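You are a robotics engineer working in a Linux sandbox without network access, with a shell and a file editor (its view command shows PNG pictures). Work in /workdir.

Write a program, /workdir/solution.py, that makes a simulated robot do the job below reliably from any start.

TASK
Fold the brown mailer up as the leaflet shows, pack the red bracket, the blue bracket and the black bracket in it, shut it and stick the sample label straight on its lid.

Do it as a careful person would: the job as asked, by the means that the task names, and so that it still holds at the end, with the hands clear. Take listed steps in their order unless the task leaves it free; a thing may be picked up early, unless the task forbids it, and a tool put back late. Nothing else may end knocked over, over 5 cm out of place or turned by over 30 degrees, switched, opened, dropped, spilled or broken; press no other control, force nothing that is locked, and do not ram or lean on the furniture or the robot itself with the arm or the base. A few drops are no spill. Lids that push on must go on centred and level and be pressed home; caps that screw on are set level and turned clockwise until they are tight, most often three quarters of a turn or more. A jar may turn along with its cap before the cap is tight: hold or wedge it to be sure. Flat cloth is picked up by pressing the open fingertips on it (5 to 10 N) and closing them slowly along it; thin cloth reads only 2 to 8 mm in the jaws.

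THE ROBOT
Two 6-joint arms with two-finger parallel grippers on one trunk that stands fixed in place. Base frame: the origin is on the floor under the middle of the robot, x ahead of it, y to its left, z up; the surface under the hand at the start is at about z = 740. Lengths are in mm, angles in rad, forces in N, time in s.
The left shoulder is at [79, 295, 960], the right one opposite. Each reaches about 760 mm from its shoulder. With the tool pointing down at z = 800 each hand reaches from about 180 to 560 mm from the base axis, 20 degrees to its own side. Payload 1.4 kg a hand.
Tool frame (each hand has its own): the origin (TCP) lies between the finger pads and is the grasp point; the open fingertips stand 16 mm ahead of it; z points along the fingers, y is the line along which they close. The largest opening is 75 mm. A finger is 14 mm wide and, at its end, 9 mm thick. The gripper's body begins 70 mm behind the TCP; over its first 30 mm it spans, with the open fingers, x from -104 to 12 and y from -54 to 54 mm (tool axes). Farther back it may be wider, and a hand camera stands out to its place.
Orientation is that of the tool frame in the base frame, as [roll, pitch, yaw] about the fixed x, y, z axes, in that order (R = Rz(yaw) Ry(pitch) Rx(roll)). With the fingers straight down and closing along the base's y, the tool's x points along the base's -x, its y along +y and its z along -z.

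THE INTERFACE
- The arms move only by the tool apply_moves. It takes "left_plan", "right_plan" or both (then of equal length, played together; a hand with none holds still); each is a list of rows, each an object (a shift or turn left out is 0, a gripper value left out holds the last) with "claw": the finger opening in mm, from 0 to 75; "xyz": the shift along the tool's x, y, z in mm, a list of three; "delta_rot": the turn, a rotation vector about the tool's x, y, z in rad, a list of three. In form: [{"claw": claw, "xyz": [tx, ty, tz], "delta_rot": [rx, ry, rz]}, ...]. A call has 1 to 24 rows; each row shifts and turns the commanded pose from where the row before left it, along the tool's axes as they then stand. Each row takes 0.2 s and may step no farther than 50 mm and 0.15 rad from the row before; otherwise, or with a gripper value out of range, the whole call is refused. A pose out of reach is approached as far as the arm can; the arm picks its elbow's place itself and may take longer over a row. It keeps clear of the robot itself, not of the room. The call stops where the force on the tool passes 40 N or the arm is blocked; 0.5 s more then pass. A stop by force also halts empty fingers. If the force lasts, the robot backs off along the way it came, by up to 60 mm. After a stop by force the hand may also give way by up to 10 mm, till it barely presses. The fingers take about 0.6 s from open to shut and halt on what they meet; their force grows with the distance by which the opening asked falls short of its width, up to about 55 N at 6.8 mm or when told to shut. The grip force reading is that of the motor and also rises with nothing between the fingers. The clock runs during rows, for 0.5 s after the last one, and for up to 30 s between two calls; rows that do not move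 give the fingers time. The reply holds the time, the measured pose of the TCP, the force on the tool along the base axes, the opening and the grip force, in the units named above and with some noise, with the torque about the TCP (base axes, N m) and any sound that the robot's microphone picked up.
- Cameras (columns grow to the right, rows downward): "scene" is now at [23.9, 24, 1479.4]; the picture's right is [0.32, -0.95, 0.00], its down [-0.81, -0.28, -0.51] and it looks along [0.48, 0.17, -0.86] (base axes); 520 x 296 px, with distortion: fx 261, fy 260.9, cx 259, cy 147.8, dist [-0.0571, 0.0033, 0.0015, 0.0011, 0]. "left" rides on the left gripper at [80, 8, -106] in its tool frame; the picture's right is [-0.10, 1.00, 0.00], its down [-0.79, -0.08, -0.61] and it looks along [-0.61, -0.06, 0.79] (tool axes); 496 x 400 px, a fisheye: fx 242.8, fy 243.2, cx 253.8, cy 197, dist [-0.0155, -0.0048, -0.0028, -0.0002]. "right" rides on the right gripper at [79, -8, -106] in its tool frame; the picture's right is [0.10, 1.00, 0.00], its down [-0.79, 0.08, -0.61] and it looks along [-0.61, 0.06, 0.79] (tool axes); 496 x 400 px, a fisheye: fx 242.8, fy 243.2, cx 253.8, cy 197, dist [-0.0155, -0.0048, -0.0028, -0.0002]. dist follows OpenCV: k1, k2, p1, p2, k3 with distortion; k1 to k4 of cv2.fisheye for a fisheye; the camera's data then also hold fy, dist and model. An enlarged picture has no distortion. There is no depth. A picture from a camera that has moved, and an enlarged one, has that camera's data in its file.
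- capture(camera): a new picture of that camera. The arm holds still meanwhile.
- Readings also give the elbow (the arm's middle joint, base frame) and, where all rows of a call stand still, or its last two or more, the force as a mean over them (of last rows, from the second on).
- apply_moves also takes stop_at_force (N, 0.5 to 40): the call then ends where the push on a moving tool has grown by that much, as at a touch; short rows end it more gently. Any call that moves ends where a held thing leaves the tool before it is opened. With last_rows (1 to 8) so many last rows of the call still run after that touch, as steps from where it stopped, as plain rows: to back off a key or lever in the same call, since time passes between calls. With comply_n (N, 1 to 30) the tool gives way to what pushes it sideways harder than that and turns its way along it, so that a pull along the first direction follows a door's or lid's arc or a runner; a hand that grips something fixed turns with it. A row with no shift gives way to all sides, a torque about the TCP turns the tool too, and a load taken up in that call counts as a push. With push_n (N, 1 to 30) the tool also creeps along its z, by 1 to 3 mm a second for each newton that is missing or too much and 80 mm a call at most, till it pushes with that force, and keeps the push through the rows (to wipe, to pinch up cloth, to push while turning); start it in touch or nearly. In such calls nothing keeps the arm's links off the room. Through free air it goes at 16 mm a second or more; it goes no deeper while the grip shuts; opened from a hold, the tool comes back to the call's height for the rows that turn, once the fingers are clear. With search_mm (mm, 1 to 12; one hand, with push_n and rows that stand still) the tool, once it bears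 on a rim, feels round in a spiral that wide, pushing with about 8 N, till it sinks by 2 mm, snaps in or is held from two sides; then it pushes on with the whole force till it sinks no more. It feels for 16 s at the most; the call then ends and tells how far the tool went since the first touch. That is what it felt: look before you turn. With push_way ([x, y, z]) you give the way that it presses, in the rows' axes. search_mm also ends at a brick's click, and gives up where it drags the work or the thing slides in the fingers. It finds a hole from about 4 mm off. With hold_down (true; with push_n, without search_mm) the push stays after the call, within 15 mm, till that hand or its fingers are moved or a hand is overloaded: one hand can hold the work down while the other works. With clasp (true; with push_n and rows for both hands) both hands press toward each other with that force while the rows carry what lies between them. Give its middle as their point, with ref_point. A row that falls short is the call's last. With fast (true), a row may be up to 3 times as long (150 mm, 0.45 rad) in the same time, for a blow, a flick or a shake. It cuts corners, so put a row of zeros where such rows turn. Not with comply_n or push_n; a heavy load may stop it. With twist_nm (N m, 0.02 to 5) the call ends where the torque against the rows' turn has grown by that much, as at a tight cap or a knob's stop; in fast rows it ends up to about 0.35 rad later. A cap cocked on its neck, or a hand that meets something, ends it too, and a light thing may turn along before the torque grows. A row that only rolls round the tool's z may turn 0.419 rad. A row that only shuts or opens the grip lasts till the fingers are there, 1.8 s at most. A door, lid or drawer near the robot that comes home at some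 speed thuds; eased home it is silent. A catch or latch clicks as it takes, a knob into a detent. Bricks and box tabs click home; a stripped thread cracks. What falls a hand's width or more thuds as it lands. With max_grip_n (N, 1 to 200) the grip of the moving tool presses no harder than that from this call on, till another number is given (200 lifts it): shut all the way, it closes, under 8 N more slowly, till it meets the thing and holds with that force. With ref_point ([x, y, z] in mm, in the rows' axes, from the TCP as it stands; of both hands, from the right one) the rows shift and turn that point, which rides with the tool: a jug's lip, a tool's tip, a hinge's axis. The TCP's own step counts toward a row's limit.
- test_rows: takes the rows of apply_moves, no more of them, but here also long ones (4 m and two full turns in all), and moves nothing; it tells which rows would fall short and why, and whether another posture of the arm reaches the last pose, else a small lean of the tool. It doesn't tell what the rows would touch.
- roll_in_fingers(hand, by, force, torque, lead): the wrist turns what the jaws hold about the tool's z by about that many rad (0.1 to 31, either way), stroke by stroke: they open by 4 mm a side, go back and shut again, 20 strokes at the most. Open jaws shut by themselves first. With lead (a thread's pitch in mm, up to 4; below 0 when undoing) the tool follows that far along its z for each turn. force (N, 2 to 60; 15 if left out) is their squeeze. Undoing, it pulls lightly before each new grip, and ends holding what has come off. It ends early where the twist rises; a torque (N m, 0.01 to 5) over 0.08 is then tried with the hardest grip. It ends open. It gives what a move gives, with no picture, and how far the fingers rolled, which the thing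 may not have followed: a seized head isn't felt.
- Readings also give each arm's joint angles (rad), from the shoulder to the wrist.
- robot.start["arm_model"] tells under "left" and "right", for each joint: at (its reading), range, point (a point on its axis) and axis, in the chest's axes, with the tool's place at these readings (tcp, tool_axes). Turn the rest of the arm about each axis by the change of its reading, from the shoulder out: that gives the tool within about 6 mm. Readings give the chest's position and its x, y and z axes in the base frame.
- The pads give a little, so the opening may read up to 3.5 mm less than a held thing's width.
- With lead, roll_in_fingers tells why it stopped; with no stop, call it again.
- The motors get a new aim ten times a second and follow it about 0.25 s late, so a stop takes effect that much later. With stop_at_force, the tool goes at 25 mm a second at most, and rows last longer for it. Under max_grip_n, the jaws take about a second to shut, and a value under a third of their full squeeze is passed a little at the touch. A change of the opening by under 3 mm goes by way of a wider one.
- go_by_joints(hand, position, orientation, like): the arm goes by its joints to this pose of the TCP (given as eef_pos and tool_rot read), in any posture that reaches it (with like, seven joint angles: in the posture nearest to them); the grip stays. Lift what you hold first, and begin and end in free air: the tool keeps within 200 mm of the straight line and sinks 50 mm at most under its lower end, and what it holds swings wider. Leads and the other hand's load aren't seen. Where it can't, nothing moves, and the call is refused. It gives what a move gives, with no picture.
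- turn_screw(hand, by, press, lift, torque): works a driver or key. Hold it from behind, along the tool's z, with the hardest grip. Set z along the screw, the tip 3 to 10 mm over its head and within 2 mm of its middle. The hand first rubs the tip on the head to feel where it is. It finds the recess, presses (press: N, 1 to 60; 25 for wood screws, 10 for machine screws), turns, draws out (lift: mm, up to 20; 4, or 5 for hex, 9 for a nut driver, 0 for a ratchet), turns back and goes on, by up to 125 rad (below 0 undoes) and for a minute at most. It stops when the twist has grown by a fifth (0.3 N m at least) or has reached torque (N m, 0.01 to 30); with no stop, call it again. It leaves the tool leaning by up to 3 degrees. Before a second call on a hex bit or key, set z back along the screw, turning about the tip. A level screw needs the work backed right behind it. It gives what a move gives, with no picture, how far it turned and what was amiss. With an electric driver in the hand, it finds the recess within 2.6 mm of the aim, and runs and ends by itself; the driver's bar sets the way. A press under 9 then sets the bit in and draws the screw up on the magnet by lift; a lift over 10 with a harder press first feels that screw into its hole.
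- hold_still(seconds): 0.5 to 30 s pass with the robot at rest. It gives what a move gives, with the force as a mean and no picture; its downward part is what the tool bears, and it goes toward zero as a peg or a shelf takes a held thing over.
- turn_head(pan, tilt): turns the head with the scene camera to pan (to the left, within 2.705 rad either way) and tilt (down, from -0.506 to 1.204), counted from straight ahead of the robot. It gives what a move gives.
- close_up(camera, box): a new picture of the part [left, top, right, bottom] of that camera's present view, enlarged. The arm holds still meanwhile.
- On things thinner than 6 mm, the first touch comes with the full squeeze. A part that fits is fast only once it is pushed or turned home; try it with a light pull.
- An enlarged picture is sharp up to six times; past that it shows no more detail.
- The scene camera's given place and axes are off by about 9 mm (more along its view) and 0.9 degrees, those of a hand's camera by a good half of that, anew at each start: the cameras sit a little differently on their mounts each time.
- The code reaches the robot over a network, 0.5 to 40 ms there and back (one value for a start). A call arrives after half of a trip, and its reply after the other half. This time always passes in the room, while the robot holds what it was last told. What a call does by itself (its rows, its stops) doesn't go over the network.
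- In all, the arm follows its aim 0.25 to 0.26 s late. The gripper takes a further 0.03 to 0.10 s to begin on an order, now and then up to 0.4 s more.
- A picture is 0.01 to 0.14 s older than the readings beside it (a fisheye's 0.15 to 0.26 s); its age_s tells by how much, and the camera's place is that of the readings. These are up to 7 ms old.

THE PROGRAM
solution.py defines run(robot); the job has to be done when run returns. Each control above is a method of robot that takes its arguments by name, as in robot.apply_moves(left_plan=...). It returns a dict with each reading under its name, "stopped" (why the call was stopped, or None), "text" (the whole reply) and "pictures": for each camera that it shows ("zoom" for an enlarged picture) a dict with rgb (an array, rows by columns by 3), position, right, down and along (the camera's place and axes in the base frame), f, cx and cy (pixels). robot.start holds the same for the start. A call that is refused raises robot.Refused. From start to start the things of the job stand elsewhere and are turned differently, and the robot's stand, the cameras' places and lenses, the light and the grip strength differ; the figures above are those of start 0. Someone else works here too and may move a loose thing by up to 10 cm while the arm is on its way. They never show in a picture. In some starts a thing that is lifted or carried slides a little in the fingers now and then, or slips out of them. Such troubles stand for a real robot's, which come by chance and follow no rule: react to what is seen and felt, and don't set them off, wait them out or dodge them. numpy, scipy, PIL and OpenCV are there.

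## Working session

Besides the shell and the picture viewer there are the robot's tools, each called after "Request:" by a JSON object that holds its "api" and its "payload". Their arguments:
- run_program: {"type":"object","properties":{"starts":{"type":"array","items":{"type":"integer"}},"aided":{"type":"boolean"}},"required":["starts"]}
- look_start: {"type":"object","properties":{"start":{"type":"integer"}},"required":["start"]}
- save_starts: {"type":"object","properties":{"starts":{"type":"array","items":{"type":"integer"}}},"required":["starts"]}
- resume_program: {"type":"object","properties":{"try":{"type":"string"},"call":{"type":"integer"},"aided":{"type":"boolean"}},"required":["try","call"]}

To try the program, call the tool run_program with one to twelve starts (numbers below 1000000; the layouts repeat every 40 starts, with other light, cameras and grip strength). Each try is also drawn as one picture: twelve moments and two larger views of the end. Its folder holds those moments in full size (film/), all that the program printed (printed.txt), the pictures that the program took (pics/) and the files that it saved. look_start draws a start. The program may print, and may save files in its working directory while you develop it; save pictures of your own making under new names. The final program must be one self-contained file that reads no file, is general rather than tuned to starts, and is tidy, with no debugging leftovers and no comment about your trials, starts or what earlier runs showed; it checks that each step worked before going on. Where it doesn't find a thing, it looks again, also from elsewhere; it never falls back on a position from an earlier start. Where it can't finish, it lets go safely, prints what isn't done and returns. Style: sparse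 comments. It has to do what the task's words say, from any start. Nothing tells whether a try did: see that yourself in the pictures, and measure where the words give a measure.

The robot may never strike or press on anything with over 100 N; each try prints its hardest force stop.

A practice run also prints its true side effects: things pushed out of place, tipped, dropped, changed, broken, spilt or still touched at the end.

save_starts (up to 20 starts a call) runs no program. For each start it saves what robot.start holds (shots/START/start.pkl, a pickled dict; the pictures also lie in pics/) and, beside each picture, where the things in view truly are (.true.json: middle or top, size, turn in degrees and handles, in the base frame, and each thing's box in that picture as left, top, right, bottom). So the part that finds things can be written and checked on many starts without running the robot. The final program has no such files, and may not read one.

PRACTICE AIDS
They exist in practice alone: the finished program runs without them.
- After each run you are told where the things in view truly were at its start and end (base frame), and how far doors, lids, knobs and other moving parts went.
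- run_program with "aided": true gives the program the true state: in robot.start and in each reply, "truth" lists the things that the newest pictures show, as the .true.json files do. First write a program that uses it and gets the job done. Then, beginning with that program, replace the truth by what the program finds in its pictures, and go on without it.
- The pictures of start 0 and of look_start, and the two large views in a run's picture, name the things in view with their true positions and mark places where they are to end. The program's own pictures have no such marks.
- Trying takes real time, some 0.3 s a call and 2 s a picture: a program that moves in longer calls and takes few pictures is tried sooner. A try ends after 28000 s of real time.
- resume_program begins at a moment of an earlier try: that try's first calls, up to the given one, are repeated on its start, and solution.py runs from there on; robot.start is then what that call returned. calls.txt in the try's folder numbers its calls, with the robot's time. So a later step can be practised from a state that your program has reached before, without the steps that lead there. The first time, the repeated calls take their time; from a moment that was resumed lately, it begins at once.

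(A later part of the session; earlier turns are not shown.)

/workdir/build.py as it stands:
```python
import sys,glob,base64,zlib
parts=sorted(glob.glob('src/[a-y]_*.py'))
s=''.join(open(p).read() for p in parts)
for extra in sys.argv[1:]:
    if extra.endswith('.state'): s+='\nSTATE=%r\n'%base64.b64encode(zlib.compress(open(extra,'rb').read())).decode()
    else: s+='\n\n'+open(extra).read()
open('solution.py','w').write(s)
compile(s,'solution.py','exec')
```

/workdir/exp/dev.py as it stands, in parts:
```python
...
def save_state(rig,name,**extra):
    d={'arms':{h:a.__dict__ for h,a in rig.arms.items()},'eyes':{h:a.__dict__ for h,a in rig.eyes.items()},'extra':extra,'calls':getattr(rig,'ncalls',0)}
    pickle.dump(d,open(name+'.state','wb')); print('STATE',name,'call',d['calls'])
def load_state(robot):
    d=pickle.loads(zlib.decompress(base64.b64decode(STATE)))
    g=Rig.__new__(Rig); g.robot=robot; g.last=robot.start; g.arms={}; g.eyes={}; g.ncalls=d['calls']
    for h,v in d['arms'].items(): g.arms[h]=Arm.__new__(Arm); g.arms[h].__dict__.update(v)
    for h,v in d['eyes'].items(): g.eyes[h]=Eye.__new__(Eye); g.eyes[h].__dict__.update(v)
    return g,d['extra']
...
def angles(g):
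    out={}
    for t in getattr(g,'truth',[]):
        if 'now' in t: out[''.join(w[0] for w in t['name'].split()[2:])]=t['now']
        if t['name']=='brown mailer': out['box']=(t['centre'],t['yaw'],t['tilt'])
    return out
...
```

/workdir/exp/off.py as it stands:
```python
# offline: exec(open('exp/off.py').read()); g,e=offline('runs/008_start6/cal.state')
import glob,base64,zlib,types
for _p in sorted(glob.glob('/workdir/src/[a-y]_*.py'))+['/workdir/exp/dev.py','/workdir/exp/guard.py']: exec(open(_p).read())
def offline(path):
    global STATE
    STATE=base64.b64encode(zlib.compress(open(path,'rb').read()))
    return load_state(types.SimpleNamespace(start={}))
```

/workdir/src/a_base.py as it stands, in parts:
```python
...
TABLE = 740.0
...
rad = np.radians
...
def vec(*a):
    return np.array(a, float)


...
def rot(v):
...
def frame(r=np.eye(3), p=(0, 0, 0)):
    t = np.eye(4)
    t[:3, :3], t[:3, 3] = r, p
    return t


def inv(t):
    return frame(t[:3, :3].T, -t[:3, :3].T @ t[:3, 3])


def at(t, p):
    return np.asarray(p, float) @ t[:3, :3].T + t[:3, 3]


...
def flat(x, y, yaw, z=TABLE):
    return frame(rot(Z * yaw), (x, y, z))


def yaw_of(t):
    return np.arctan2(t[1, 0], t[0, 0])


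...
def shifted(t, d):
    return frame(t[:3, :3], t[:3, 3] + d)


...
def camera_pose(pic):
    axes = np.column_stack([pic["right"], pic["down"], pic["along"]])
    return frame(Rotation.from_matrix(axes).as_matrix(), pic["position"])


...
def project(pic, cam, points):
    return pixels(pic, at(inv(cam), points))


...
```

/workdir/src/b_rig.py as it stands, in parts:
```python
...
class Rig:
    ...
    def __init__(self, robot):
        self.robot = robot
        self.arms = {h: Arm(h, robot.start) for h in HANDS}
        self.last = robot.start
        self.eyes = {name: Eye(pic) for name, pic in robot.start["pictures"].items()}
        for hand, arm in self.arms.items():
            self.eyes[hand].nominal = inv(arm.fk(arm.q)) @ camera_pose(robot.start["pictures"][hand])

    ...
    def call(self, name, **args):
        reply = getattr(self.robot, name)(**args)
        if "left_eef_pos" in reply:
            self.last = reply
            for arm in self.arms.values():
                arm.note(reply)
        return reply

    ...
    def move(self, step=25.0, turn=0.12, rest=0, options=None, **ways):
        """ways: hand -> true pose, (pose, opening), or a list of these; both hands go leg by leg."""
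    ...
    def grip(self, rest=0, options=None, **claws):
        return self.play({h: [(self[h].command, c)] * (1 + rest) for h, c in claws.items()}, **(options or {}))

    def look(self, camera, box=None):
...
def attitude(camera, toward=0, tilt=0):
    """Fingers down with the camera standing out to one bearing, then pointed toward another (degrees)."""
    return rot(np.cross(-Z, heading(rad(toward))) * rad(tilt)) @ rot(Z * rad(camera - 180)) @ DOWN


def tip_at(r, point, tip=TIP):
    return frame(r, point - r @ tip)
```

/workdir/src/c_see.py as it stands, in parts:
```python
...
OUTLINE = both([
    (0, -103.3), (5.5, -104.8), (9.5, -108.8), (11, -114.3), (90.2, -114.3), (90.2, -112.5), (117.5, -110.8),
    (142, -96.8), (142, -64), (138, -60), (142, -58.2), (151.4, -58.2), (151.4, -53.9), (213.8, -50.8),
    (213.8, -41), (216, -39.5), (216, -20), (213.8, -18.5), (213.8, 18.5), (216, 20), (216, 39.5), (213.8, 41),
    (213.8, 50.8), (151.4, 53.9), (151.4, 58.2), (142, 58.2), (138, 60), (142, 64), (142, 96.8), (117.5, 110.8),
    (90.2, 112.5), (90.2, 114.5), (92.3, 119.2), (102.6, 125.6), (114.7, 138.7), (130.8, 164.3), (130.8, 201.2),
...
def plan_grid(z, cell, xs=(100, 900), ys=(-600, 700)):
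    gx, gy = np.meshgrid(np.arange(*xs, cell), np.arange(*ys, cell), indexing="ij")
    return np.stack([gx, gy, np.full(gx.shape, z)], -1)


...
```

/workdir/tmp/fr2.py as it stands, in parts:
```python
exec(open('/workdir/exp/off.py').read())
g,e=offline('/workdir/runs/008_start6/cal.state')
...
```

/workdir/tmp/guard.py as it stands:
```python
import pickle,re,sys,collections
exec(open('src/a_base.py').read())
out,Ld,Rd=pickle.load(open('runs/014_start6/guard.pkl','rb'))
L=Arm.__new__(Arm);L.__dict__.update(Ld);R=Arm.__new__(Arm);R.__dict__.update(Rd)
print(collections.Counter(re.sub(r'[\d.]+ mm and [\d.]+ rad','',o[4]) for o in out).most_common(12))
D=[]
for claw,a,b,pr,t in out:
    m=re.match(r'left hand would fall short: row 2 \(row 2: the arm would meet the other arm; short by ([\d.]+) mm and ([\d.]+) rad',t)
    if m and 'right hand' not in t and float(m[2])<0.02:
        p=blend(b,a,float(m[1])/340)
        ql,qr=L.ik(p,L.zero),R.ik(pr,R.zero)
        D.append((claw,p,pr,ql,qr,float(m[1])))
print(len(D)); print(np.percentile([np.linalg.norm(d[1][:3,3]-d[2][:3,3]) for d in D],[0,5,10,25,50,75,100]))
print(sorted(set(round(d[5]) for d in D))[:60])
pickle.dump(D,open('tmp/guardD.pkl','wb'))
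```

Request:
{"api": "resume_program", "payload": {"try": "008_start6", "call": 60, "aided": true}}

```text
start 6: the program ran to its end; ended at 98 s after 38 calls; force stops 0; side effects: sample box is still touched; sample box front is still touched; picture: runs/020_start6/film.png
truly, at the start (base frame, mm): brown mailer middle [451.0, 53.0, 741.0], turned -86.0 degrees; red bracket middle [473.0, -246.0, 758.0], turned -1.0 degrees; brown mailer inside top [455.0, 53.0, 743.0], turned -86.0 degrees; blue bracket middle [364.0, -201.0, 758.0], turned 106.0 degrees; black bracket middle [401.0, -269.0, 758.0], turned -48.0 degrees; sample label middle [614.0, -165.0, 815.0], turned -74.0 degrees; brown mailer front wall middle [367.0, 46.0, 741.0], turned to 0.0 degrees (shut 90.0, open 0.0); brown mailer right front ear middle [376.0, -68.0, 741.0], turned to -0.0 degrees (shut 90.0, open 0.0); brown mailer right inner wall middle [466.0, -134.0, 741.0], turned to 0.0 degrees (shut 90.0, open 0.0); brown mailer left front ear middle [359.0, 161.0, 741.0], turned to -0.0 degrees (shut 90.0, open 0.0); pallet bracket middle [420.0, -373.0, 762.0], turned -93.0 degrees; brown mailer right wall top middle [463.0, -102.0, 741.0], turned to 0.0 degrees (shut 90.0, open 0.0); brown mailer right outer wall middle [461.0, -70.0, 741.0], turned to -0.0 degrees (shut 90.0, open 0.0); pallet bracket middle [420.0, -427.0, 762.0], turned -90.0 degrees; brown mailer left outer wall middle [442.0, 175.0, 741.0], turned to -0.0 degrees (shut 90.0, open 0.0); pallet bracket middle [520.0, -373.0, 762.0], turned -88.0 degrees
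truly, at the end (base frame, mm): brown mailer middle [458.0, 53.0, 741.0], turned -85.0 degrees; red bracket middle [473.0, -246.0, 758.0], turned -1.0 degrees; brown mailer inside top [462.0, 54.0, 743.0], turned -85.0 degrees; blue bracket middle [364.0, -201.0, 758.0], turned 106.0 degrees; black bracket middle [401.0, -269.0, 758.0], turned -48.0 degrees; sample label middle [614.0, -165.0, 815.0], turned -74.0 degrees; brown mailer front wall middle [373.0, 46.0, 742.0], turned to 0.8 degrees (shut 90.0, open 0.0); brown mailer left front ear middle [364.0, 161.0, 742.0], turned to 0.3 degrees (shut 90.0, open 0.0); brown mailer left outer wall middle [447.0, 175.0, 742.0], turned to 0.0 degrees (shut 90.0, open 0.0); brown mailer left wall top middle [445.0, 208.0, 742.0], turned to 0.0 degrees (shut 90.0, open 0.0); brown mailer right front ear middle [383.0, -68.0, 742.0], turned to 0.4 degrees (shut 90.0, open 0.0); brown mailer left inner wall middle [442.0, 239.0, 742.0], turned to 0.0 degrees (shut 90.0, open 0.0); brown mailer back wall middle [543.0, 60.0, 742.0], turned to -0.0 degrees (shut 90.0, open 0.0); brown mailer left back ear middle [532.0, 175.0, 742.0], turned to 0.0 degrees (shut 90.0, open 0.0); brown mailer right outer wall middle [468.0, -69.0, 742.0], turned to 0.3 degrees (shut 90.0, open 0.0); brown mailer right wall top middle [471.0, -101.0, 742.0], turned to -0.0 degrees (shut 90.0, open 0.0)
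truly, parts that move: brown mailer front wall turns from 90 (shut) to 0 (open) degrees: 0 at the start, 0 to 6.6 on the way, 0.8 at the end; brown mailer right front ear turns from 90 (shut) to 0 (open) degrees: -0 at the start, -0 to 0.4 on the way, 0.4 at the end; brown mailer right inner wall turns from 90 (shut) to 0 (open) degrees: 0 at the start, 0 to 0 on the way, 0 at the end; brown mailer left front ear turns from 90 (shut) to 0 (open) degrees: -0 at the start, -0 to 0.3 on the way, 0.3 at the end; brown mailer right wall top turns from 90 (shut) to 0 (open) degrees: 0 at the start, 0 to 0 on the way, -0 at the end; brown mailer right outer wall turns from 90 (shut) to 0 (open) degrees: -0 at the start, -0 to 0.3 on the way, 0.3 at the end; brown mailer left outer wall turns from 90 (shut) to 0 (open) degrees: -0 at the start, -0 to 0.3 on the way, 0 at the end; brown mailer left inner wall turns from 90 (shut) to 0 (open) degrees: 0 at the start, 0 to 0 on the way, 0 at the end
down A [-44.41 -48.82   2.1 ] B [ -44.18 -120.87   -0.64] 72.1 0.0 [-2.6  -2.51 10.6 ]
shut A [-44.04 -54.29   1.93] B [ -43.86 -113.66   -0.11] 59.4 8.2 [-1.76 -4.68 10.6 ]
     0.5 ([451.0, 53.0, 742.0], -85.0, 0)
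1 A [-44.28 -53.63   2.04] B [ -43.95 -113.33    2.81] 59.7 7.2 [-3.87 -9.93 10.1 ]
     3.4 ([451.0, 53.0, 742.0], -85.0, 0)
4 A [-44.23 -53.43   2.38] B [ -43.75 -112.      6.2 ] 58.7 4.6 [-1.78 -4.88  8.  ]
     6.6 ([452.0, 53.0, 741.0], -85.0, 0)
reset A [-47.17 -51.84   1.65] B [ -47.17 -121.2    -0.54] 69.4 0.0 [-1.62 -2.78 10.7 ]
     0.2 ([455.0, 53.0, 742.0], -86.0, 0)
shut A [-47.17 -52.42   2.04] B [ -46.88 -110.38   -0.03] 58.0 3.0 [-1.92 -4.16 10.3 ]
     0.4 ([454.0, 53.0, 742.0], -85.0, 0)
1 A [-47.36 -52.93   1.54] B [ -47.05 -110.82    1.94] 57.9 2.2 [-1.04 -4.43  8.9 ]
     2.8 ([454.0, 53.0, 742.0], -85.0, 0)
4 A [-46.76 -52.18   2.23] B [ -46.18 -109.97    5.61] 57.9 1.7 [-2.28 -3.54  8.8 ]
     6.0 ([455.0, 53.0, 741.0], -85.0, 0)
reset A [-45.83 -49.82   2.55] B [ -45.68 -119.47   -0.1 ] 69.7 0.1 [0.07 0.9  9.3 ]
     0.7 ([458.0, 53.0, 742.0], -85.0, 0)
shut A [-46.27 -53.33   1.85] B [ -46.03 -110.78   -0.37] 57.5 0.1 [-1.66 -3.28 10.6 ]
     0.7 ([455.0, 53.0, 742.0], -85.0, 0)
1 A [-45.71 -53.03   2.33] B [ -45.41 -110.43    2.8 ] 57.4 0.0 [4.46 0.66 7.5 ]
     0.7 ([455.0, 53.0, 742.0], -85.0, 0)
4 A [-46.54 -52.98   2.48] B [ -46.08 -110.27    5.95] 57.4 0.1 [-1.37 -3.51  9.3 ]
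     0.7 ([455.0, 53.0, 742.0], -85.0, 0)
reset A [-44.65 -49.15   2.03] B [ -44.5  -118.51   -0.41] 69.4 0.1 [-2.88 -2.29 10.  ]
     0.7 ([458.0, 53.0, 742.0], -85.0, 0)
shut A [-45.05 -51.65   2.36] B [ -44.63 -109.91    0.06] 58.3 0.2 [-1.32 -4.11  9.4 ]
     0.7 ([455.0, 53.0, 742.0], -85.0, 0)
1 A [-44.74 -52.19   2.09] B [ -44.44 -110.49    2.2 ] 58.3 0.3 [-0.89 -3.74  9.6 ]
     3.0 ([455.0, 53.0, 742.0], -85.0, 0)
4 A [-44.82 -52.31   2.14] B [ -44.6  -110.31    5.55] 58.1 0.0 [-1.02 -4.13  9.1 ]
     0.8 ([455.0, 53.0, 741.0], -85.0, 0)
reset A [-46.12 -51.13   1.82] B [ -46.12 -120.99   -0.49] 69.9 0.0 [-2.39 -3.73  9.7 ]
     0.8 ([458.0, 53.0, 741.0], -85.0, 0)
```

```bash
cd /workdir && cat > exp/e7.py <<'E'
def run(robot):
    g,e=load_state(robot); B=e['box']; yb=np.degrees(yaw_of(B))
    H=B@frame(rot(Z*np.pi),(-158.2,0,0))   # x outward from hinge
    R0=attitude(yb-90)
    sgn=-np.sign((H[:3,:3].T@R0[:,1])[0])   # tool y sign toward A
    L,d=55.6,3
    def P(phi,press,extra=0):
        ex,ez=d+L*np.cos(rad(phi)),L*np.sin(rad(phi))-3
        w=np.hypot(ex,ez)+extra; psi=np.arctan2(ez,ex)
        R=rot(H[:3,1]*-psi)@R0
        return tip_at(R,at(H,(-d,0,3-press)),vec(1,sgn*w/2,16)),w
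    def st(tag):
        A=g['left']; T=inv(H)@A.pose
        print(tag,'A',at(T,(1,sgn*A.width/2,16)),'B',at(T,(1,-sgn*A.width/2,16)),A.width,g.last['left_grip_force'],H[:3,:3].T@A.force,end='')
        g.look('left'); a=angles(g); print('  ',a.get('liw'),a.get('lwt'),a.get('low'),a.get('box'))
    g.move(left=[P(0,-80,8),P(0,-10,8)]); g.move(step=4,left=P(0,18,8),rest=1); st('down')
    g.move(left=P(0,18,-2),rest=3); st('shut')
    for phi in (8,16,25,35,45,55,65):
        g.move(step=3,turn=.04,left=P(phi,18,-3),rest=1); st(phi)
    g.grip(left=75,rest=2); st('open')
    g.move(left=(P(20,-80)[0],75)); st('free')
    g.call('hold_still',seconds=10); st('later')
    save_state(g,'a',box=B)
E
python3 build.py exp/dev.py runs/008_start6/cal.state exp/e7.py
```

```text
(no output)
```

Request:
{"api": "resume_program", "payload": {"try": "008_start6", "call": 60, "aided": true}}

```text
start 6: the program crashed; ended at 77 s after 15 calls; force stops 0; side effects: sample box left side is still touched; sample box left roll is still touched; picture: runs/021_start6/film.png
truly, at the start (base frame, mm): brown mailer middle [451.0, 53.0, 741.0], turned -86.0 degrees; red bracket middle [473.0, -246.0, 758.0], turned -1.0 degrees; brown mailer inside top [455.0, 53.0, 743.0], turned -86.0 degrees; blue bracket middle [364.0, -201.0, 758.0], turned 106.0 degrees; black bracket middle [401.0, -269.0, 758.0], turned -48.0 degrees; sample label middle [614.0, -165.0, 815.0], turned -74.0 degrees; brown mailer front wall middle [367.0, 46.0, 741.0], turned to 0.0 degrees (shut 90.0, open 0.0); brown mailer right front ear middle [376.0, -68.0, 741.0], turned to -0.0 degrees (shut 90.0, open 0.0); brown mailer right inner wall middle [466.0, -134.0, 741.0],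 turned to 0.0 degrees (shut 90.0, open 0.0); brown mailer left front ear middle [359.0, 161.0, 741.0], turned to -0.0 degrees (shut 90.0, open 0.0); pallet bracket middle [420.0, -373.0, 762.0], turned -93.0 degrees; brown mailer right wall top middle [463.0, -102.0, 741.0], turned to 0.0 degrees (shut 90.0, open 0.0); brown mailer right outer wall middle [461.0, -70.0, 741.0], turned to -0.0 degrees (shut 90.0, open 0.0); pallet bracket middle [420.0, -427.0, 762.0], turned -90.0 degrees; brown mailer left outer wall middle [442.0, 175.0, 741.0], turned to -0.0 degrees (shut 90.0, open 0.0); pallet bracket middle [520.0, -373.0, 762.0], turned -88.0 degrees
truly, at the end (base frame, mm): brown mailer middle [451.0, 55.0, 742.0], turned -86.0 degrees; red bracket middle [473.0, -246.0, 758.0], turned -1.0 degrees; brown mailer inside top [455.0, 55.0, 743.0], turned -86.0 degrees; blue bracket middle [364.0, -201.0, 758.0], turned 106.0 degrees; black bracket middle [401.0, -269.0, 758.0], turned -48.0 degrees; sample label middle [614.0, -165.0, 815.0], turned -74.0 degrees; brown mailer left wall top middle [440.0, 210.0, 741.0], turned to 0.4 degrees (shut 90.0, open 0.0); brown mailer left inner wall middle [438.0, 241.0, 742.0], turned to 0.4 degrees (shut 90.0, open 0.0); brown mailer left outer wall middle [442.0, 177.0, 741.0], turned to -0.0 degrees (shut 90.0, open 0.0); brown mailer left back ear middle [527.0, 175.0, 742.0], turned to 0.0 degrees (shut 90.0, open 0.0); brown mailer left front ear middle [359.0, 164.0, 742.0], turned to 0.0 degrees (shut 90.0, open 0.0); brown mailer left lid wing middle [613.0, 170.0, 742.0], turned to 0.0 degrees (shut 90.0, open 0.0); brown mailer back wall middle [536.0, 61.0, 742.0], turned to -0.0 degrees (shut 90.0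, open 0.0); brown mailer front wall middle [366.0, 49.0, 742.0], turned to -0.0 degrees (shut 90.0, open 0.0); brown mailer lid middle [620.0, 67.0, 742.0], turned to 0.0 degrees (shut 90.0, open 0.0); brown mailer right outer wall middle [459.0, -67.0, 742.0], turned to -0.0 degrees (shut 90.0, open 0.0)
truly, parts that move: brown mailer front wall turns from 90 (shut) to 0 (open) degrees: 0 at the start, 0 to 0 on the way, -0 at the end; brown mailer right front ear turns from 90 (shut) to 0 (open) degrees: -0 at the start, -0 to -0 on the way, -0 at the end; brown mailer right inner wall turns from 90 (shut) to 0 (open) degrees: 0 at the start, 0 to 0 on the way, 0 at the end; brown mailer left front ear turns from 90 (shut) to 0 (open) degrees: -0 at the start, -0 to -0 on the way, 0 at the end; brown mailer right wall top turns from 90 (shut) to 0 (open) degrees: 0 at the start, 0 to 0 on the way, 0 at the end; brown mailer right outer wall turns from 90 (shut) to 0 (open) degrees: -0 at the start, -0 to -0 on the way, -0 at the end; brown mailer left outer wall turns from 90 (shut) to 0 (open) degrees: -0 at the start, -0.1 to -0 on the way, -0 at the end; brown mailer left inner wall turns from 90 (shut) to 0 (open) degrees: 0 at the start, 0 to 0.4 on the way, 0.4 at the end
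down A [-2.53 -2.31  3.75] B [64.5  -2.4   0.67] 67.1 0.1 [1.07 0.82 8.7 ]   0.0 0.0 -0.0 ([451.0, 53.0, 741.0], -86.0, 0)
shut A [ 2.88 -2.36  2.87] B [59.62 -2.53  0.37] 56.8 0.6 [1.85 1.86 8.9 ]   0.4 -0.0 -0.1 ([451.0, 55.0, 742.0], -86.0, 0)
8 A [ 2.16 -2.47  3.12] B [57.84 -2.57  8.07] 55.9 0.0 [2.62 1.5  7.7 ]   0.4 0.2 -0.0 ([451.0, 54.0, 742.0], -86.0, 0)
16 A [ 2.76 -2.33  3.48] B [55.58 -2.52 15.61] 54.2 0.1 [2.7 2.5 7.6]   0.4 0.1 -0.0 ([451.0, 55.0, 742.0], -86.0, 0)
25 A [ 2.52 -2.35  4.78] B [52.59 -2.64 25.  ] 54.0 0.1 [1.86 2.06 8.6 ]   0.4 0.1 -0.0 ([451.0, 55.0, 742.0], -86.0, 0)
35 A [ 2.72 -2.12  6.02] B [47.82 -2.74 34.03] 53.1 0.1 [0.76 2.05 6.9 ]   0.4 0.4 -0.0 ([451.0, 55.0, 742.0], -86.0, 0)
45 A [ 3.   -1.52  7.25] B [42.39 -2.64 42.84] 53.1 0.0 [1.37 2.2  6.  ]   0.4 0.4 -0.0 ([451.0, 55.0, 742.0], -86.0, 0)
Traceback (most recent call last):
  File "solution.py", line 707, in run
    g.move(step=3,turn=.04,left=P(phi,18,-3),rest=1); st(phi)
    ~~~~~~^^^^^^^^^^^^^^^^^^^^^^^^^^^^^^^^^^^^^^^^^^
  File "solution.py", line 305, in move
    paths[hand] += [(self[hand].order(blend(a, b, s)), ca + s * (cb - ca))
                     ~~~~~~~~~~~~~~~~^^^^^^^^^^^^^^^^
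  File "solution.py", line 179, in order
    raise Failed("a pose is out of the %s arm's reach" % self.hand)
<run_path>.Failed: a pose is out of the left arm's reach
```

```bash
cd /workdir && python3 - <<'E'
s=open('/workdir/exp/e7.py').read()
s=s.replace("g.move(left=P(0,18,-2),rest=3); st('shut')","g.grip(left=54,rest=3); st('shut')")
s=s.replace("(8,16,25,35,45,55,65)","(8,16,25,35,48)").replace("left=P(phi,18,-3),rest=1","left=P(phi,18,-3)[0],rest=1").replace("L,d=55.6,3","L,d=55.6,6")
s=s.replace("g.move(left=(P(20,-80)[0],75)); st('free')","g.move(left=shifted(g['left'].aim,Z*80)); st('free')")
open('/workdir/exp/e7.py','w').write(s)
E
python3 build.py exp/dev.py runs/008_start6/cal.state exp/e7.py
```

```text
(no output)
```

Request:
{"api": "resume_program", "payload": {"try": "008_start6", "call": 60, "aided": true}}

```text
start 6: the program crashed; ended at 79 s after 17 calls; force stops 0; side effects: sample box left side is still touched; sample box left roll is still touched; picture: runs/022_start6/film.png
truly, at the start (base frame, mm): brown mailer middle [451.0, 53.0, 741.0], turned -86.0 degrees; red bracket middle [473.0, -246.0, 758.0], turned -1.0 degrees; brown mailer inside top [455.0, 53.0, 743.0], turned -86.0 degrees; blue bracket middle [364.0, -201.0, 758.0], turned 106.0 degrees; black bracket middle [401.0, -269.0, 758.0], turned -48.0 degrees; sample label middle [614.0, -165.0, 815.0], turned -74.0 degrees; brown mailer front wall middle [367.0, 46.0, 741.0], turned to 0.0 degrees (shut 90.0, open 0.0); brown mailer right front ear middle [376.0, -68.0, 741.0], turned to -0.0 degrees (shut 90.0, open 0.0); brown mailer right inner wall middle [466.0, -134.0, 741.0], turned to 0.0 degrees (shut 90.0, open 0.0); brown mailer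 left front ear middle [359.0, 161.0, 741.0], turned to -0.0 degrees (shut 90.0, open 0.0); pallet bracket middle [420.0, -373.0, 762.0], turned -93.0 degrees; brown mailer right wall top middle [463.0, -102.0, 741.0], turned to 0.0 degrees (shut 90.0, open 0.0); brown mailer right outer wall middle [461.0, -70.0, 741.0], turned to -0.0 degrees (shut 90.0, open 0.0); pallet bracket middle [420.0, -427.0, 762.0], turned -90.0 degrees; brown mailer left outer wall middle [442.0, 175.0, 741.0], turned to -0.0 degrees (shut 90.0, open 0.0); pallet bracket middle [520.0, -373.0, 762.0], turned -88.0 degrees
truly, at the end (base frame, mm): brown mailer middle [451.0, 54.0, 742.0], turned -86.0 degrees; red bracket middle [473.0, -246.0, 758.0], turned -1.0 degrees; brown mailer inside top [455.0, 54.0, 743.0], turned -86.0 degrees; blue bracket middle [364.0, -201.0, 758.0], turned 106.0 degrees; black bracket middle [401.0, -269.0, 758.0], turned -48.0 degrees; sample label middle [614.0, -165.0, 815.0], turned -74.0 degrees; brown mailer left inner wall middle [438.0, 240.0, 742.0], turned to -0.2 degrees (shut 90.0, open 0.0); brown mailer left wall top middle [440.0, 208.0, 741.0], turned to 0.6 degrees (shut 90.0, open 0.0); brown mailer left outer wall middle [442.0, 176.0, 741.0], turned to -0.0 degrees (shut 90.0, open 0.0); brown mailer left back ear middle [527.0, 174.0, 741.0], turned to 0.0 degrees (shut 90.0, open 0.0); brown mailer left front ear middle [359.0, 162.0, 742.0], turned to -0.0 degrees (shut 90.0, open 0.0); brown mailer left lid wing middle [614.0, 169.0, 741.0], turned to 0.0 degrees (shut 90.0, open 0.0); brown mailer back wall middle [537.0, 60.0, 741.0], turned to 0.0 degrees (shut 90.0, open 0.0); brown mailer front wall middle [366.0, 48.0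, 742.0], turned to 0.0 degrees (shut 90.0, open 0.0); brown mailer lid middle [620.0, 66.0, 741.0], turned to -0.0 degrees (shut 90.0, open 0.0); pallet bracket middle [420.0, -373.0, 762.0], turned -93.0 degrees
truly, parts that move: brown mailer front wall turns from 90 (shut) to 0 (open) degrees: 0 at the start, 0 to 0 on the way, 0 at the end; brown mailer right front ear turns from 90 (shut) to 0 (open) degrees: -0 at the start, -0 to -0 on the way, -0 at the end; brown mailer right inner wall turns from 90 (shut) to 0 (open) degrees: 0 at the start, 0 to 0 on the way, 0 at the end; brown mailer left front ear turns from 90 (shut) to 0 (open) degrees: -0 at the start, -0 to -0 on the way, -0 at the end; brown mailer right wall top turns from 90 (shut) to 0 (open) degrees: 0 at the start, 0 to 0 on the way, 0 at the end; brown mailer right outer wall turns from 90 (shut) to 0 (open) degrees: -0 at the start, -0 to -0 on the way, 0 at the end; brown mailer left outer wall turns from 90 (shut) to 0 (open) degrees: -0 at the start, -0.1 to -0 on the way, -0 at the end; brown mailer left inner wall turns from 90 (shut) to 0 (open) degrees: 0 at the start, -0.2 to 8.7 on the way, -0.2 at the end
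down A [-5.64 -1.82  3.85] B [64.08 -1.69  0.66] 69.8 0.0 [1.31 2.71 8.6 ]   0.0 0.0 -0.0 ([451.0, 53.0, 741.0], -86.0, 0)
shut A [ 2.65 -1.85  2.87] B [56.8  -1.7   0.53] 54.2 2.2 [0.44 0.47 8.1 ]   0.4 -0.2 -0.1 ([451.0, 54.0, 742.0], -86.0, 0)
8 A [ 2.29 -1.83  2.89] B [56.12 -1.72  7.25] 54.0 1.3 [3.48 2.24 7.9 ]   4.9 2.4 -0.1 ([451.0, 54.0, 742.0], -86.0, 0)
16 A [ 1.72 -2.21  4.33] B [54.58 -2.25 15.87] 54.1 0.8 [2.39 1.02 7.9 ]   8.7 6.0 -0.1 ([451.0, 54.0, 741.0], -86.0, 0)
25 A [ 1.67 -1.76  4.98] B [51.48 -2.11 23.95] 53.3 0.0 [1.04 1.83 6.  ]   -0.2 0.2 -0.0 ([451.0, 54.0, 742.0], -86.0, 0)
35 A [ 1.17 -2.18  6.13] B [47.23 -2.69 32.95] 53.3 0.0 [1.71 1.37 7.  ]   -0.2 0.2 -0.0 ([451.0, 54.0, 742.0], -86.0, 0)
48 A [ 0.29 -0.9   7.37] B [38.9  -2.04 43.95] 53.2 0.1 [1.17 2.12 6.2 ]   -0.2 0.2 -0.0 ([451.0, 54.0, 742.0], -86.0, 0)
open A [-1.12 -1.29  6.8 ] B [51.95 -3.68 58.89] 74.4 0.1 [2.2  1.24 8.1 ]   -0.2 0.6 -0.0 ([451.0, 54.0, 742.0], -86.0, 0)
Traceback (most recent call last):
  File "solution.py", line 709, in run
    g.move(left=shifted(g['left'].aim,Z*80)); st('free')
    ~~~~~~^^^^^^^^^^^^^^^^^^^^^^^^^^^^^^^^^^
  File "solution.py", line 305, in move
    paths[hand] += [(self[hand].order(blend(a, b, s)), ca + s * (cb - ca))
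                     ~~~~~~~~~~~~~~~~^^^^^^^^^^^^^^^^
  File "solution.py", line 179, in order
    raise Failed("a pose is out of the %s arm's reach" % self.hand)
<run_path>.Failed: a pose is out of the left arm's reach
```

```bash
cd /workdir && cat > exp/e7.py <<'E'
def run(robot):
    g,e=load_state(robot); B=e['box']; yb=np.degrees(yaw_of(B))
    H=B@frame(rot(Z*np.pi),(-151.4,0,0))   # x outward from hinge
    R0=attitude(yb-90)
    sgn=-np.sign((H[:3,:3].T@R0[:,1])[0])   # tool y sign toward A
    def P(psi,press,w,xa):
        R=rot(H[:3,1]*-rad(psi))@R0
        return tip_at(R,at(H,(xa,0,3-press)),vec(1,sgn*w/2,16))
    def st(tag):
        A=g['left']; T=inv(H)@A.pose
        print(tag,'A',at(T,(1,sgn*A.width/2,16)),'B',at(T,(1,-sgn*A.width/2,16)),A.width,g.last['left_grip_force'],H[:3,:3].T@A.force,end='')
        g.look('left'); a=angles(g); print('  ',a.get('liw'),a.get('lwt'),a.get('low'),a.get('box'))
    g.move(left=[(P(-2,-80,74,-7),74),P(-2,-10,74,-7)]); g.move(step=4,left=P(-2,38,74,-7),rest=1); st('down')
    g.grip(left=0,rest=3,options=dict(max_grip_n=7)); st('shut')
    for psi in (4,10,16,24,32,40):
        g.move(step=3,turn=.04,left=P(psi,38,74,-7),rest=1); st(psi)
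    g.grip(left=75,rest=2); st('open')
    g.move(left=P(10,-60,74,20)); st('free')
    g.call('hold_still',seconds=10); st('later')
    save_state(g,'a',box=B)
E
python3 build.py exp/dev.py runs/008_start6/cal.state exp/e7.py
```

```text
(no output)
```

Request:
{"api": "resume_program", "payload": {"try": "008_start6", "call": 60, "aided": true}}

```text
start 6: the program ran to its end; ended at 100 s after 23 calls; force stops 0; side effects: none; picture: runs/023_start6/film.png
truly, at the start (base frame, mm): brown mailer middle [451.0, 53.0, 741.0], turned -86.0 degrees; red bracket middle [473.0, -246.0, 758.0], turned -1.0 degrees; brown mailer inside top [455.0, 53.0, 743.0], turned -86.0 degrees; blue bracket middle [364.0, -201.0, 758.0], turned 106.0 degrees; black bracket middle [401.0, -269.0, 758.0], turned -48.0 degrees; sample label middle [614.0, -165.0, 815.0], turned -74.0 degrees; brown mailer front wall middle [367.0, 46.0, 741.0], turned to 0.0 degrees (shut 90.0, open 0.0); brown mailer right front ear middle [376.0, -68.0, 741.0], turned to -0.0 degrees (shut 90.0, open 0.0); brown mailer right inner wall middle [466.0, -134.0, 741.0], turned to 0.0 degrees (shut 90.0, open 0.0); brown mailer left front ear middle [359.0, 161.0, 741.0], turned to -0.0 degrees (shut 90.0, open 0.0); pallet bracket middle [420.0, -373.0, 762.0], turned -93.0 degrees; brown mailer right wall top middle [463.0, -102.0, 741.0], turned to 0.0 degrees (shut 90.0, open 0.0); brown mailer right outer wall middle [461.0, -70.0, 741.0], turned to -0.0 degrees (shut 90.0, open 0.0); pallet bracket middle [420.0, -427.0, 762.0], turned -90.0 degrees; brown mailer left outer wall middle [442.0, 175.0, 741.0], turned to -0.0 degrees (shut 90.0, open 0.0); pallet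 bracket middle [520.0, -373.0, 762.0], turned -88.0 degrees
truly, at the end (base frame, mm): brown mailer middle [451.0, 66.0, 742.0], turned -86.0 degrees; red bracket middle [473.0, -246.0, 758.0], turned -1.0 degrees; brown mailer inside top [455.0, 67.0, 743.0], turned -86.0 degrees; blue bracket middle [364.0, -201.0, 758.0], turned 106.0 degrees; black bracket middle [401.0, -269.0, 758.0], turned -48.0 degrees; sample label middle [614.0, -165.0, 815.0], turned -74.0 degrees; brown mailer left inner wall middle [437.0, 253.0, 742.0], turned to 0.4 degrees (shut 90.0, open 0.0); brown mailer left wall top middle [439.0, 221.0, 742.0], turned to 1.2 degrees (shut 90.0, open 0.0); brown mailer left outer wall middle [442.0, 189.0, 742.0], turned to -0.0 degrees (shut 90.0, open 0.0); brown mailer left back ear middle [526.0, 187.0, 742.0], turned to 0.2 degrees (shut 90.0, open 0.0); brown mailer left front ear middle [358.0, 175.0, 742.0], turned to 0.4 degrees (shut 90.0, open 0.0); brown mailer left lid wing middle [613.0, 182.0, 742.0], turned to 0.1 degrees (shut 90.0, open 0.0); brown mailer back wall middle [536.0, 73.0, 742.0], turned to -0.0 degrees (shut 90.0, open 0.0); brown mailer front wall middle [366.0, 60.0, 742.0], turned to 0.1 degrees (shut 90.0, open 0.0); brown mailer lid middle [620.0, 79.0, 742.0], turned to 0.0 degrees (shut 90.0, open 0.0); pallet bracket middle [420.0, -373.0, 762.0], turned -93.0 degrees
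truly, parts that move: brown mailer front wall turns from 90 (shut) to 0 (open) degrees: 0 at the start, 0 to 0.1 on the way, 0.1 at the end; brown mailer right front ear turns from 90 (shut) to 0 (open) degrees: -0 at the start, -0 to -0 on the way, -0 at the end; brown mailer right inner wall turns from 90 (shut) to 0 (open) degrees: 0 at the start, 0 to 0 on the way, 0 at the end; brown mailer left front ear turns from 90 (shut) to 0 (open) degrees: -0 at the start, -0 to 0.4 on the way, 0.4 at the end; brown mailer right wall top turns from 90 (shut) to 0 (open) degrees: 0 at the start, 0 to 0 on the way, 0 at the end; brown mailer right outer wall turns from 90 (shut) to 0 (open) degrees: -0 at the start, -0 to -0 on the way, 0 at the end; brown mailer left outer wall turns from 90 (shut) to 0 (open) degrees: -0 at the start, -0.1 to -0 on the way, -0 at the end; brown mailer left inner wall turns from 90 (shut) to 0 (open) degrees: 0 at the start, -0.1 to 2.6 on the way, 0.4 at the end
down A [-7.29 -2.36  1.68] B [67.77 -2.73 -0.73] 75.1 0.0 [ 1.74  4.38 17.6 ]   -0.0 0.2 -0.0 ([451.0, 53.0, 741.0], -86.0, 0)
shut A [-3.51 -2.25  1.63] B [64.55 -2.44 -0.71] 68.1 4.3 [ 0.65 -0.65 16.2 ]   -0.1 0.4 -0.0 ([451.0, 55.0, 741.0], -86.0, 0)
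4 A [-1.58 -2.14  1.77] B [63.93 -2.41  5.24] 65.6 15.4 [ 5.12  2.72 17.5 ]   2.6 3.0 -0.1 ([451.0, 55.0, 741.0], -86.0, 0)
10 A [11.32 -4.62  2.78] B [36.33 -4.68  6.57] 25.3 0.0 [ 1.05  7.14 14.8 ]   0.4 1.3 -0.1 ([452.0, 60.0, 741.0], -86.0, 0)
16 A [17.58 -5.1   3.19] B [17.77 -5.1   3.24] 0.2 37.9 [-0.25  7.14 12.8 ]   0.4 1.2 -0.1 ([451.0, 67.0, 742.0], -86.0, 0)
24 A [17.38 -4.54  4.19] B [17.56 -4.54  4.27] 0.2 37.6 [-1.1   2.69  8.7 ]   0.4 1.2 -0.1 ([451.0, 67.0, 741.0], -86.0, 0)
32 A [17.03 -3.78  5.83] B [17.2  -3.78  5.93] 0.2 37.8 [1.46 7.31 8.1 ]   0.4 1.2 -0.1 ([451.0, 67.0, 741.0], -86.0, 0)
40 A [17.99 -3.73  7.57] B [18.15 -3.73  7.7 ] 0.2 38.2 [0.77 2.25 6.1 ]   0.4 1.2 -0.0 ([451.0, 68.0, 741.0], -86.0, 0)
open A [13.3  -4.21  6.18] B [65.01 -7.64 58.58] 73.7 0.1 [ 0.71 -2.56 11.4 ]   0.4 1.2 -0.1 ([451.0, 68.0, 741.0], -86.0, 0)
free A [20.82  0.11 59.63] B [94.08  0.15 73.21] 74.5 0.0 [ 1.1   6.53 -0.2 ]   0.4 1.2 -0.0 ([451.0, 66.0, 742.0], -86.0, 0)
later A [21.05 -0.53 60.3 ] B [94.29 -0.45 73.97] 74.5 0.0 [ 0.09 -0.11 -0.9 ]   0.4 1.2 -0.0 ([451.0, 66.0, 742.0], -86.0, 0)
STATE a call 83
```

```bash
cd /workdir && cat > exp/e7.py <<'E'
def run(robot):
    g,e=load_state(robot); B=e['box']; yb=np.degrees(yaw_of(B))
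    H=B@frame(rot(Z*np.pi),(-90.2,-80,0))   # x outward from hinge
    R0=attitude(yb-90); L=51.8
    sgn=-np.sign((H[:3,:3].T@R0[:,1])[0])   # tool y sign toward A
    def P(psi,press,w,xa):
        R=rot(H[:3,1]*-rad(psi))@R0
        return tip_at(R,at(H,(xa-9,0,3-press)),vec(1,sgn*(w/2+9),16))
    def st(tag):
        A=g['left']; T=inv(H)@A.pose
        print(tag,'A',at(T,(1,sgn*A.width/2,16)),'B',at(T,(1,-sgn*A.width/2,16)),A.width,g.last['left_grip_force'],H[:3,:3].T@A.force,end='')
        g.look('left'); a=angles(g); print('  ',a.get('lfe'),a.get('fw'),a.get('box'))
    g.move(left=[(P(-2,-80,70,-13),70),P(-2,-10,70,-13)]); g.move(step=4,left=P(-2,25,70,-13),rest=1); st('down')
    g.grip(left=58,rest=3); st('shut')
    for psi in (4,10,16,24,32,40,45):
        g.move(step=3,turn=.04,left=P(psi,25,58,-6),rest=1); st(psi)
    g.grip(left=75,rest=2); st('open')
    g.move(left=P(10,-60,74,0)); st('free')
    g.call('hold_still',seconds=10); st('later')
    save_state(g,'a',box=B)
E
python3 build.py exp/dev.py runs/008_start6/cal.state exp/e7.py
```

```text
(no output)
```

Request:
{"api": "resume_program", "payload": {"try": "008_start6", "call": 60, "aided": true}}

```text
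start 6: the program ran to its end; ended at 94 s after 25 calls; force stops 0; side effects: none; picture: runs/024_start6/film.png
truly, at the start (base frame, mm): brown mailer middle [451.0, 53.0, 741.0], turned -86.0 degrees; red bracket middle [473.0, -246.0, 758.0], turned -1.0 degrees; brown mailer inside top [455.0, 53.0, 743.0], turned -86.0 degrees; blue bracket middle [364.0, -201.0, 758.0], turned 106.0 degrees; black bracket middle [401.0, -269.0, 758.0], turned -48.0 degrees; sample label middle [614.0, -165.0, 815.0], turned -74.0 degrees; brown mailer front wall middle [367.0, 46.0, 741.0], turned to 0.0 degrees (shut 90.0, open 0.0); brown mailer right front ear middle [376.0, -68.0, 741.0], turned to -0.0 degrees (shut 90.0, open 0.0); brown mailer right inner wall middle [466.0, -134.0, 741.0], turned to 0.0 degrees (shut 90.0, open 0.0); brown mailer left front ear middle [359.0, 161.0, 741.0], turned to -0.0 degrees (shut 90.0, open 0.0); pallet bracket middle [420.0, -373.0, 762.0], turned -93.0 degrees; brown mailer right wall top middle [463.0, -102.0, 741.0], turned to 0.0 degrees (shut 90.0, open 0.0); brown mailer right outer wall middle [461.0, -70.0, 741.0], turned to -0.0 degrees (shut 90.0, open 0.0); pallet bracket middle [420.0, -427.0, 762.0], turned -90.0 degrees; brown mailer left outer wall middle [442.0, 175.0, 741.0], turned to -0.0 degrees (shut 90.0, open 0.0); pallet bracket middle [520.0, -373.0, 762.0], turned -88.0 degrees
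truly, at the end (base frame, mm): brown mailer middle [451.0, 52.0, 742.0], turned -86.0 degrees; red bracket middle [473.0, -246.0, 758.0], turned -1.0 degrees; brown mailer inside top [455.0, 52.0, 743.0], turned -86.0 degrees; blue bracket middle [364.0, -201.0, 758.0], turned 106.0 degrees; black bracket middle [401.0, -269.0, 758.0], turned -48.0 degrees; sample label middle [614.0, -165.0, 815.0], turned -74.0 degrees; brown mailer left front ear middle [359.0, 161.0, 745.0], turned to 7.0 degrees (shut 90.0, open 0.0); brown mailer left outer wall middle [443.0, 174.0, 742.0], turned to 0.2 degrees (shut 90.0, open 0.0); brown mailer left wall top middle [440.0, 207.0, 742.0], turned to -0.0 degrees (shut 90.0, open 0.0); brown mailer left inner wall middle [438.0, 238.0, 742.0], turned to -0.0 degrees (shut 90.0, open 0.0); brown mailer front wall middle [366.0, 46.0, 742.0], turned to 0.0 degrees (shut 90.0, open 0.0); brown mailer left back ear middle [527.0, 172.0, 742.0], turned to 0.0 degrees (shut 90.0, open 0.0); brown mailer back wall middle [537.0, 58.0, 742.0], turned to -0.0 degrees (shut 90.0, open 0.0); brown mailer right front ear middle [375.0, -68.0, 742.0], turned to 0.0 degrees (shut 90.0, open 0.0); brown mailer left lid wing middle [614.0, 167.0, 742.0], turned to 0.0 degrees (shut 90.0, open 0.0); brown mailer right outer wall middle [460.0, -70.0, 742.0], turned to 0.0 degrees (shut 90.0, open 0.0)
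truly, parts that move: brown mailer front wall turns from 90 (shut) to 0 (open) degrees: 0 at the start, 0 to 0.1 on the way, 0 at the end; brown mailer right front ear turns from 90 (shut) to 0 (open) degrees: -0 at the start, -0 to -0 on the way, 0 at the end; brown mailer right inner wall turns from 90 (shut) to 0 (open) degrees: 0 at the start, 0 to 0 on the way, 0 at the end; brown mailer left front ear turns from 90 (shut) to 0 (open) degrees: -0 at the start, -0 to 21 on the way, 7 at the end; brown mailer right wall top turns from 90 (shut) to 0 (open) degrees: 0 at the start, 0 to 0 on the way, 0 at the end; brown mailer right outer wall turns from 90 (shut) to 0 (open) degrees: -0 at the start, -0 to -0 on the way, 0 at the end; brown mailer left outer wall turns from 90 (shut) to 0 (open) degrees: -0 at the start, -0 to 0.2 on the way, 0.2 at the end; brown mailer left inner wall turns from 90 (shut) to 0 (open) degrees: 0 at the start, 0 to 0 on the way, -0 at the end
down A [-13.27  -1.71   2.21] B [57.39 -1.57 -0.17] 70.7 0.0 [ 3.33  2.85 14.3 ]   0.0 0.0 ([451.0, 53.0, 741.0], -86.0, 0)
shut A [-8.5  -2.31  2.12] B [50.46 -2.2  -0.17] 59.0 8.7 [ 2.33  1.63 14.  ]   0.0 0.1 ([451.0, 52.0, 742.0], -86.0, 0)
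4 A [-7.8  -2.98  2.56] B [50.85 -2.86  4.99] 58.7 7.8 [ 4.48  2.16 12.9 ]   5.3 0.1 ([451.0, 52.0, 742.0], -86.0, 0)
10 A [-7.89 -3.03  2.91] B [50.22 -2.88 11.85] 58.8 6.1 [ 3.41  2.65 11.7 ]   13.1 0.1 ([451.0, 52.0, 742.0], -86.0, 0)
16 A [-7.99 -2.58  3.47] B [48.21 -2.43 18.61] 58.2 2.6 [ 3.11  1.27 10.6 ]   21.0 0.1 ([451.0, 52.0, 742.0], -86.0, 0)
24 A [-7.98 -2.85  4.52] B [44.66 -2.96 27.14] 57.3 0.1 [ 0.17 -0.41  9.2 ]   7.0 0.1 ([451.0, 52.0, 742.0], -86.0, 0)
32 A [-7.68 -1.28  5.91] B [40.99 -1.99 36.15] 57.3 0.1 [1.17 2.22 9.1 ]   7.0 0.1 ([451.0, 52.0, 742.0], -86.0, 0)
40 A [-7.47 -1.66  7.28] B [36.03 -2.36 44.56] 57.3 0.1 [1.17 0.91 8.1 ]   7.0 0.1 ([451.0, 52.0, 742.0], -86.0, 0)
45 A [-7.92 -2.09  8.27] B [32.36 -2.8  49.02] 57.3 0.0 [0.28 0.98 7.8 ]   7.0 0.1 ([451.0, 52.0, 742.0], -86.0, 0)
open A [-9.2  -1.8   7.97] B [41.78 -3.64 62.54] 74.7 0.0 [-3.11 -2.57  8.8 ]   7.0 0.1 ([451.0, 52.0, 742.0], -86.0, 0)
free A [-0.83  0.42 63.18] B [72.81  0.67 76.85] 74.9 0.0 [-1.89 -2.46 -0.2 ]   7.0 0.0 ([451.0, 52.0, 742.0], -86.0, 0)
later A [-0.18  1.24 63.33] B [73.43  1.44 77.2 ] 74.9 0.0 [-1.63 -1.68 -1.4 ]   7.0 0.0 ([451.0, 52.0, 742.0], -86.0, 0)
STATE a call 85
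```

```bash
cd /workdir
cat > tmp/lay.py <<'E'
exec(open('/workdir/exp/off.py').read())
import json
def L(f):
    d=json.load(open(f))
    if isinstance(d,dict):
        for v in d.values():
            if isinstance(v,list): return v
    return d
tiles=[];lay={}
for n in range(40):
    s=pickle.load(open(f'shots/{n}/start.pkl','rb')); pic=s['pictures']['scene']
    cell=3.6; grid=plan_grid(TABLE,cell,(100,1000),(-600,700))
    uv=project(pic,camera_pose(pic),grid).astype(np.float32)
    im=cv2.remap(pic['rgb'],uv[...,0],uv[...,1],cv2.INTER_LINEAR)
    T={}
    for f in glob.glob(f'shots/{n}/pics/*.true.json'):
        for t in L(f):
            if t['name']!='pallet bracket': T[t['name']]=t
    lay[n]=T
    P=lambda p:np.rint(np.c_[(p[:,1]+600)/cell,(p[:,0]-100)/cell]).astype(np.int32)
    for k,t in T.items():
        if k=='brown mailer': cv2.polylines(im,[P(at(flat(*t['centre'][:2],rad(t['yaw'])),np.c_[OUTLINE,0*OUTLINE[:,0]]))],True,(255,255,0))
        elif 'size' in t and 'centre' in t:
            a,b=np.array(t['size'][:2])/2
            cv2.polylines(im,[P(at(flat(*t['centre'][:2],rad(t['yaw'])),np.array([[a,b,0],[-a,b,0],[-a,-b,0],[a,-b,0]])))],True,(255,0,255))
    im=np.ascontiguousarray(im[::-1,::-1]); cv2.putText(im,str(n),(3,14),0,.5,(255,0,0),2)
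    for y in(300,0,-300): cv2.circle(im,(int((700-y)/cell),int((1000-300)/cell)),2,(255,0,0),-1)
    tiles.append(im)
pickle.dump(lay,open('tmp/lay.pkl','wb'))
for k in range(2):
    cv2.imwrite(f'tmp/lay{k}.png',np.vstack([np.hstack(tiles[20*k+5*i:20*k+5*i+5]) for i in range(4)])[...,::-1])
E
python3 tmp/lay.py
```

```text
(no output)
```

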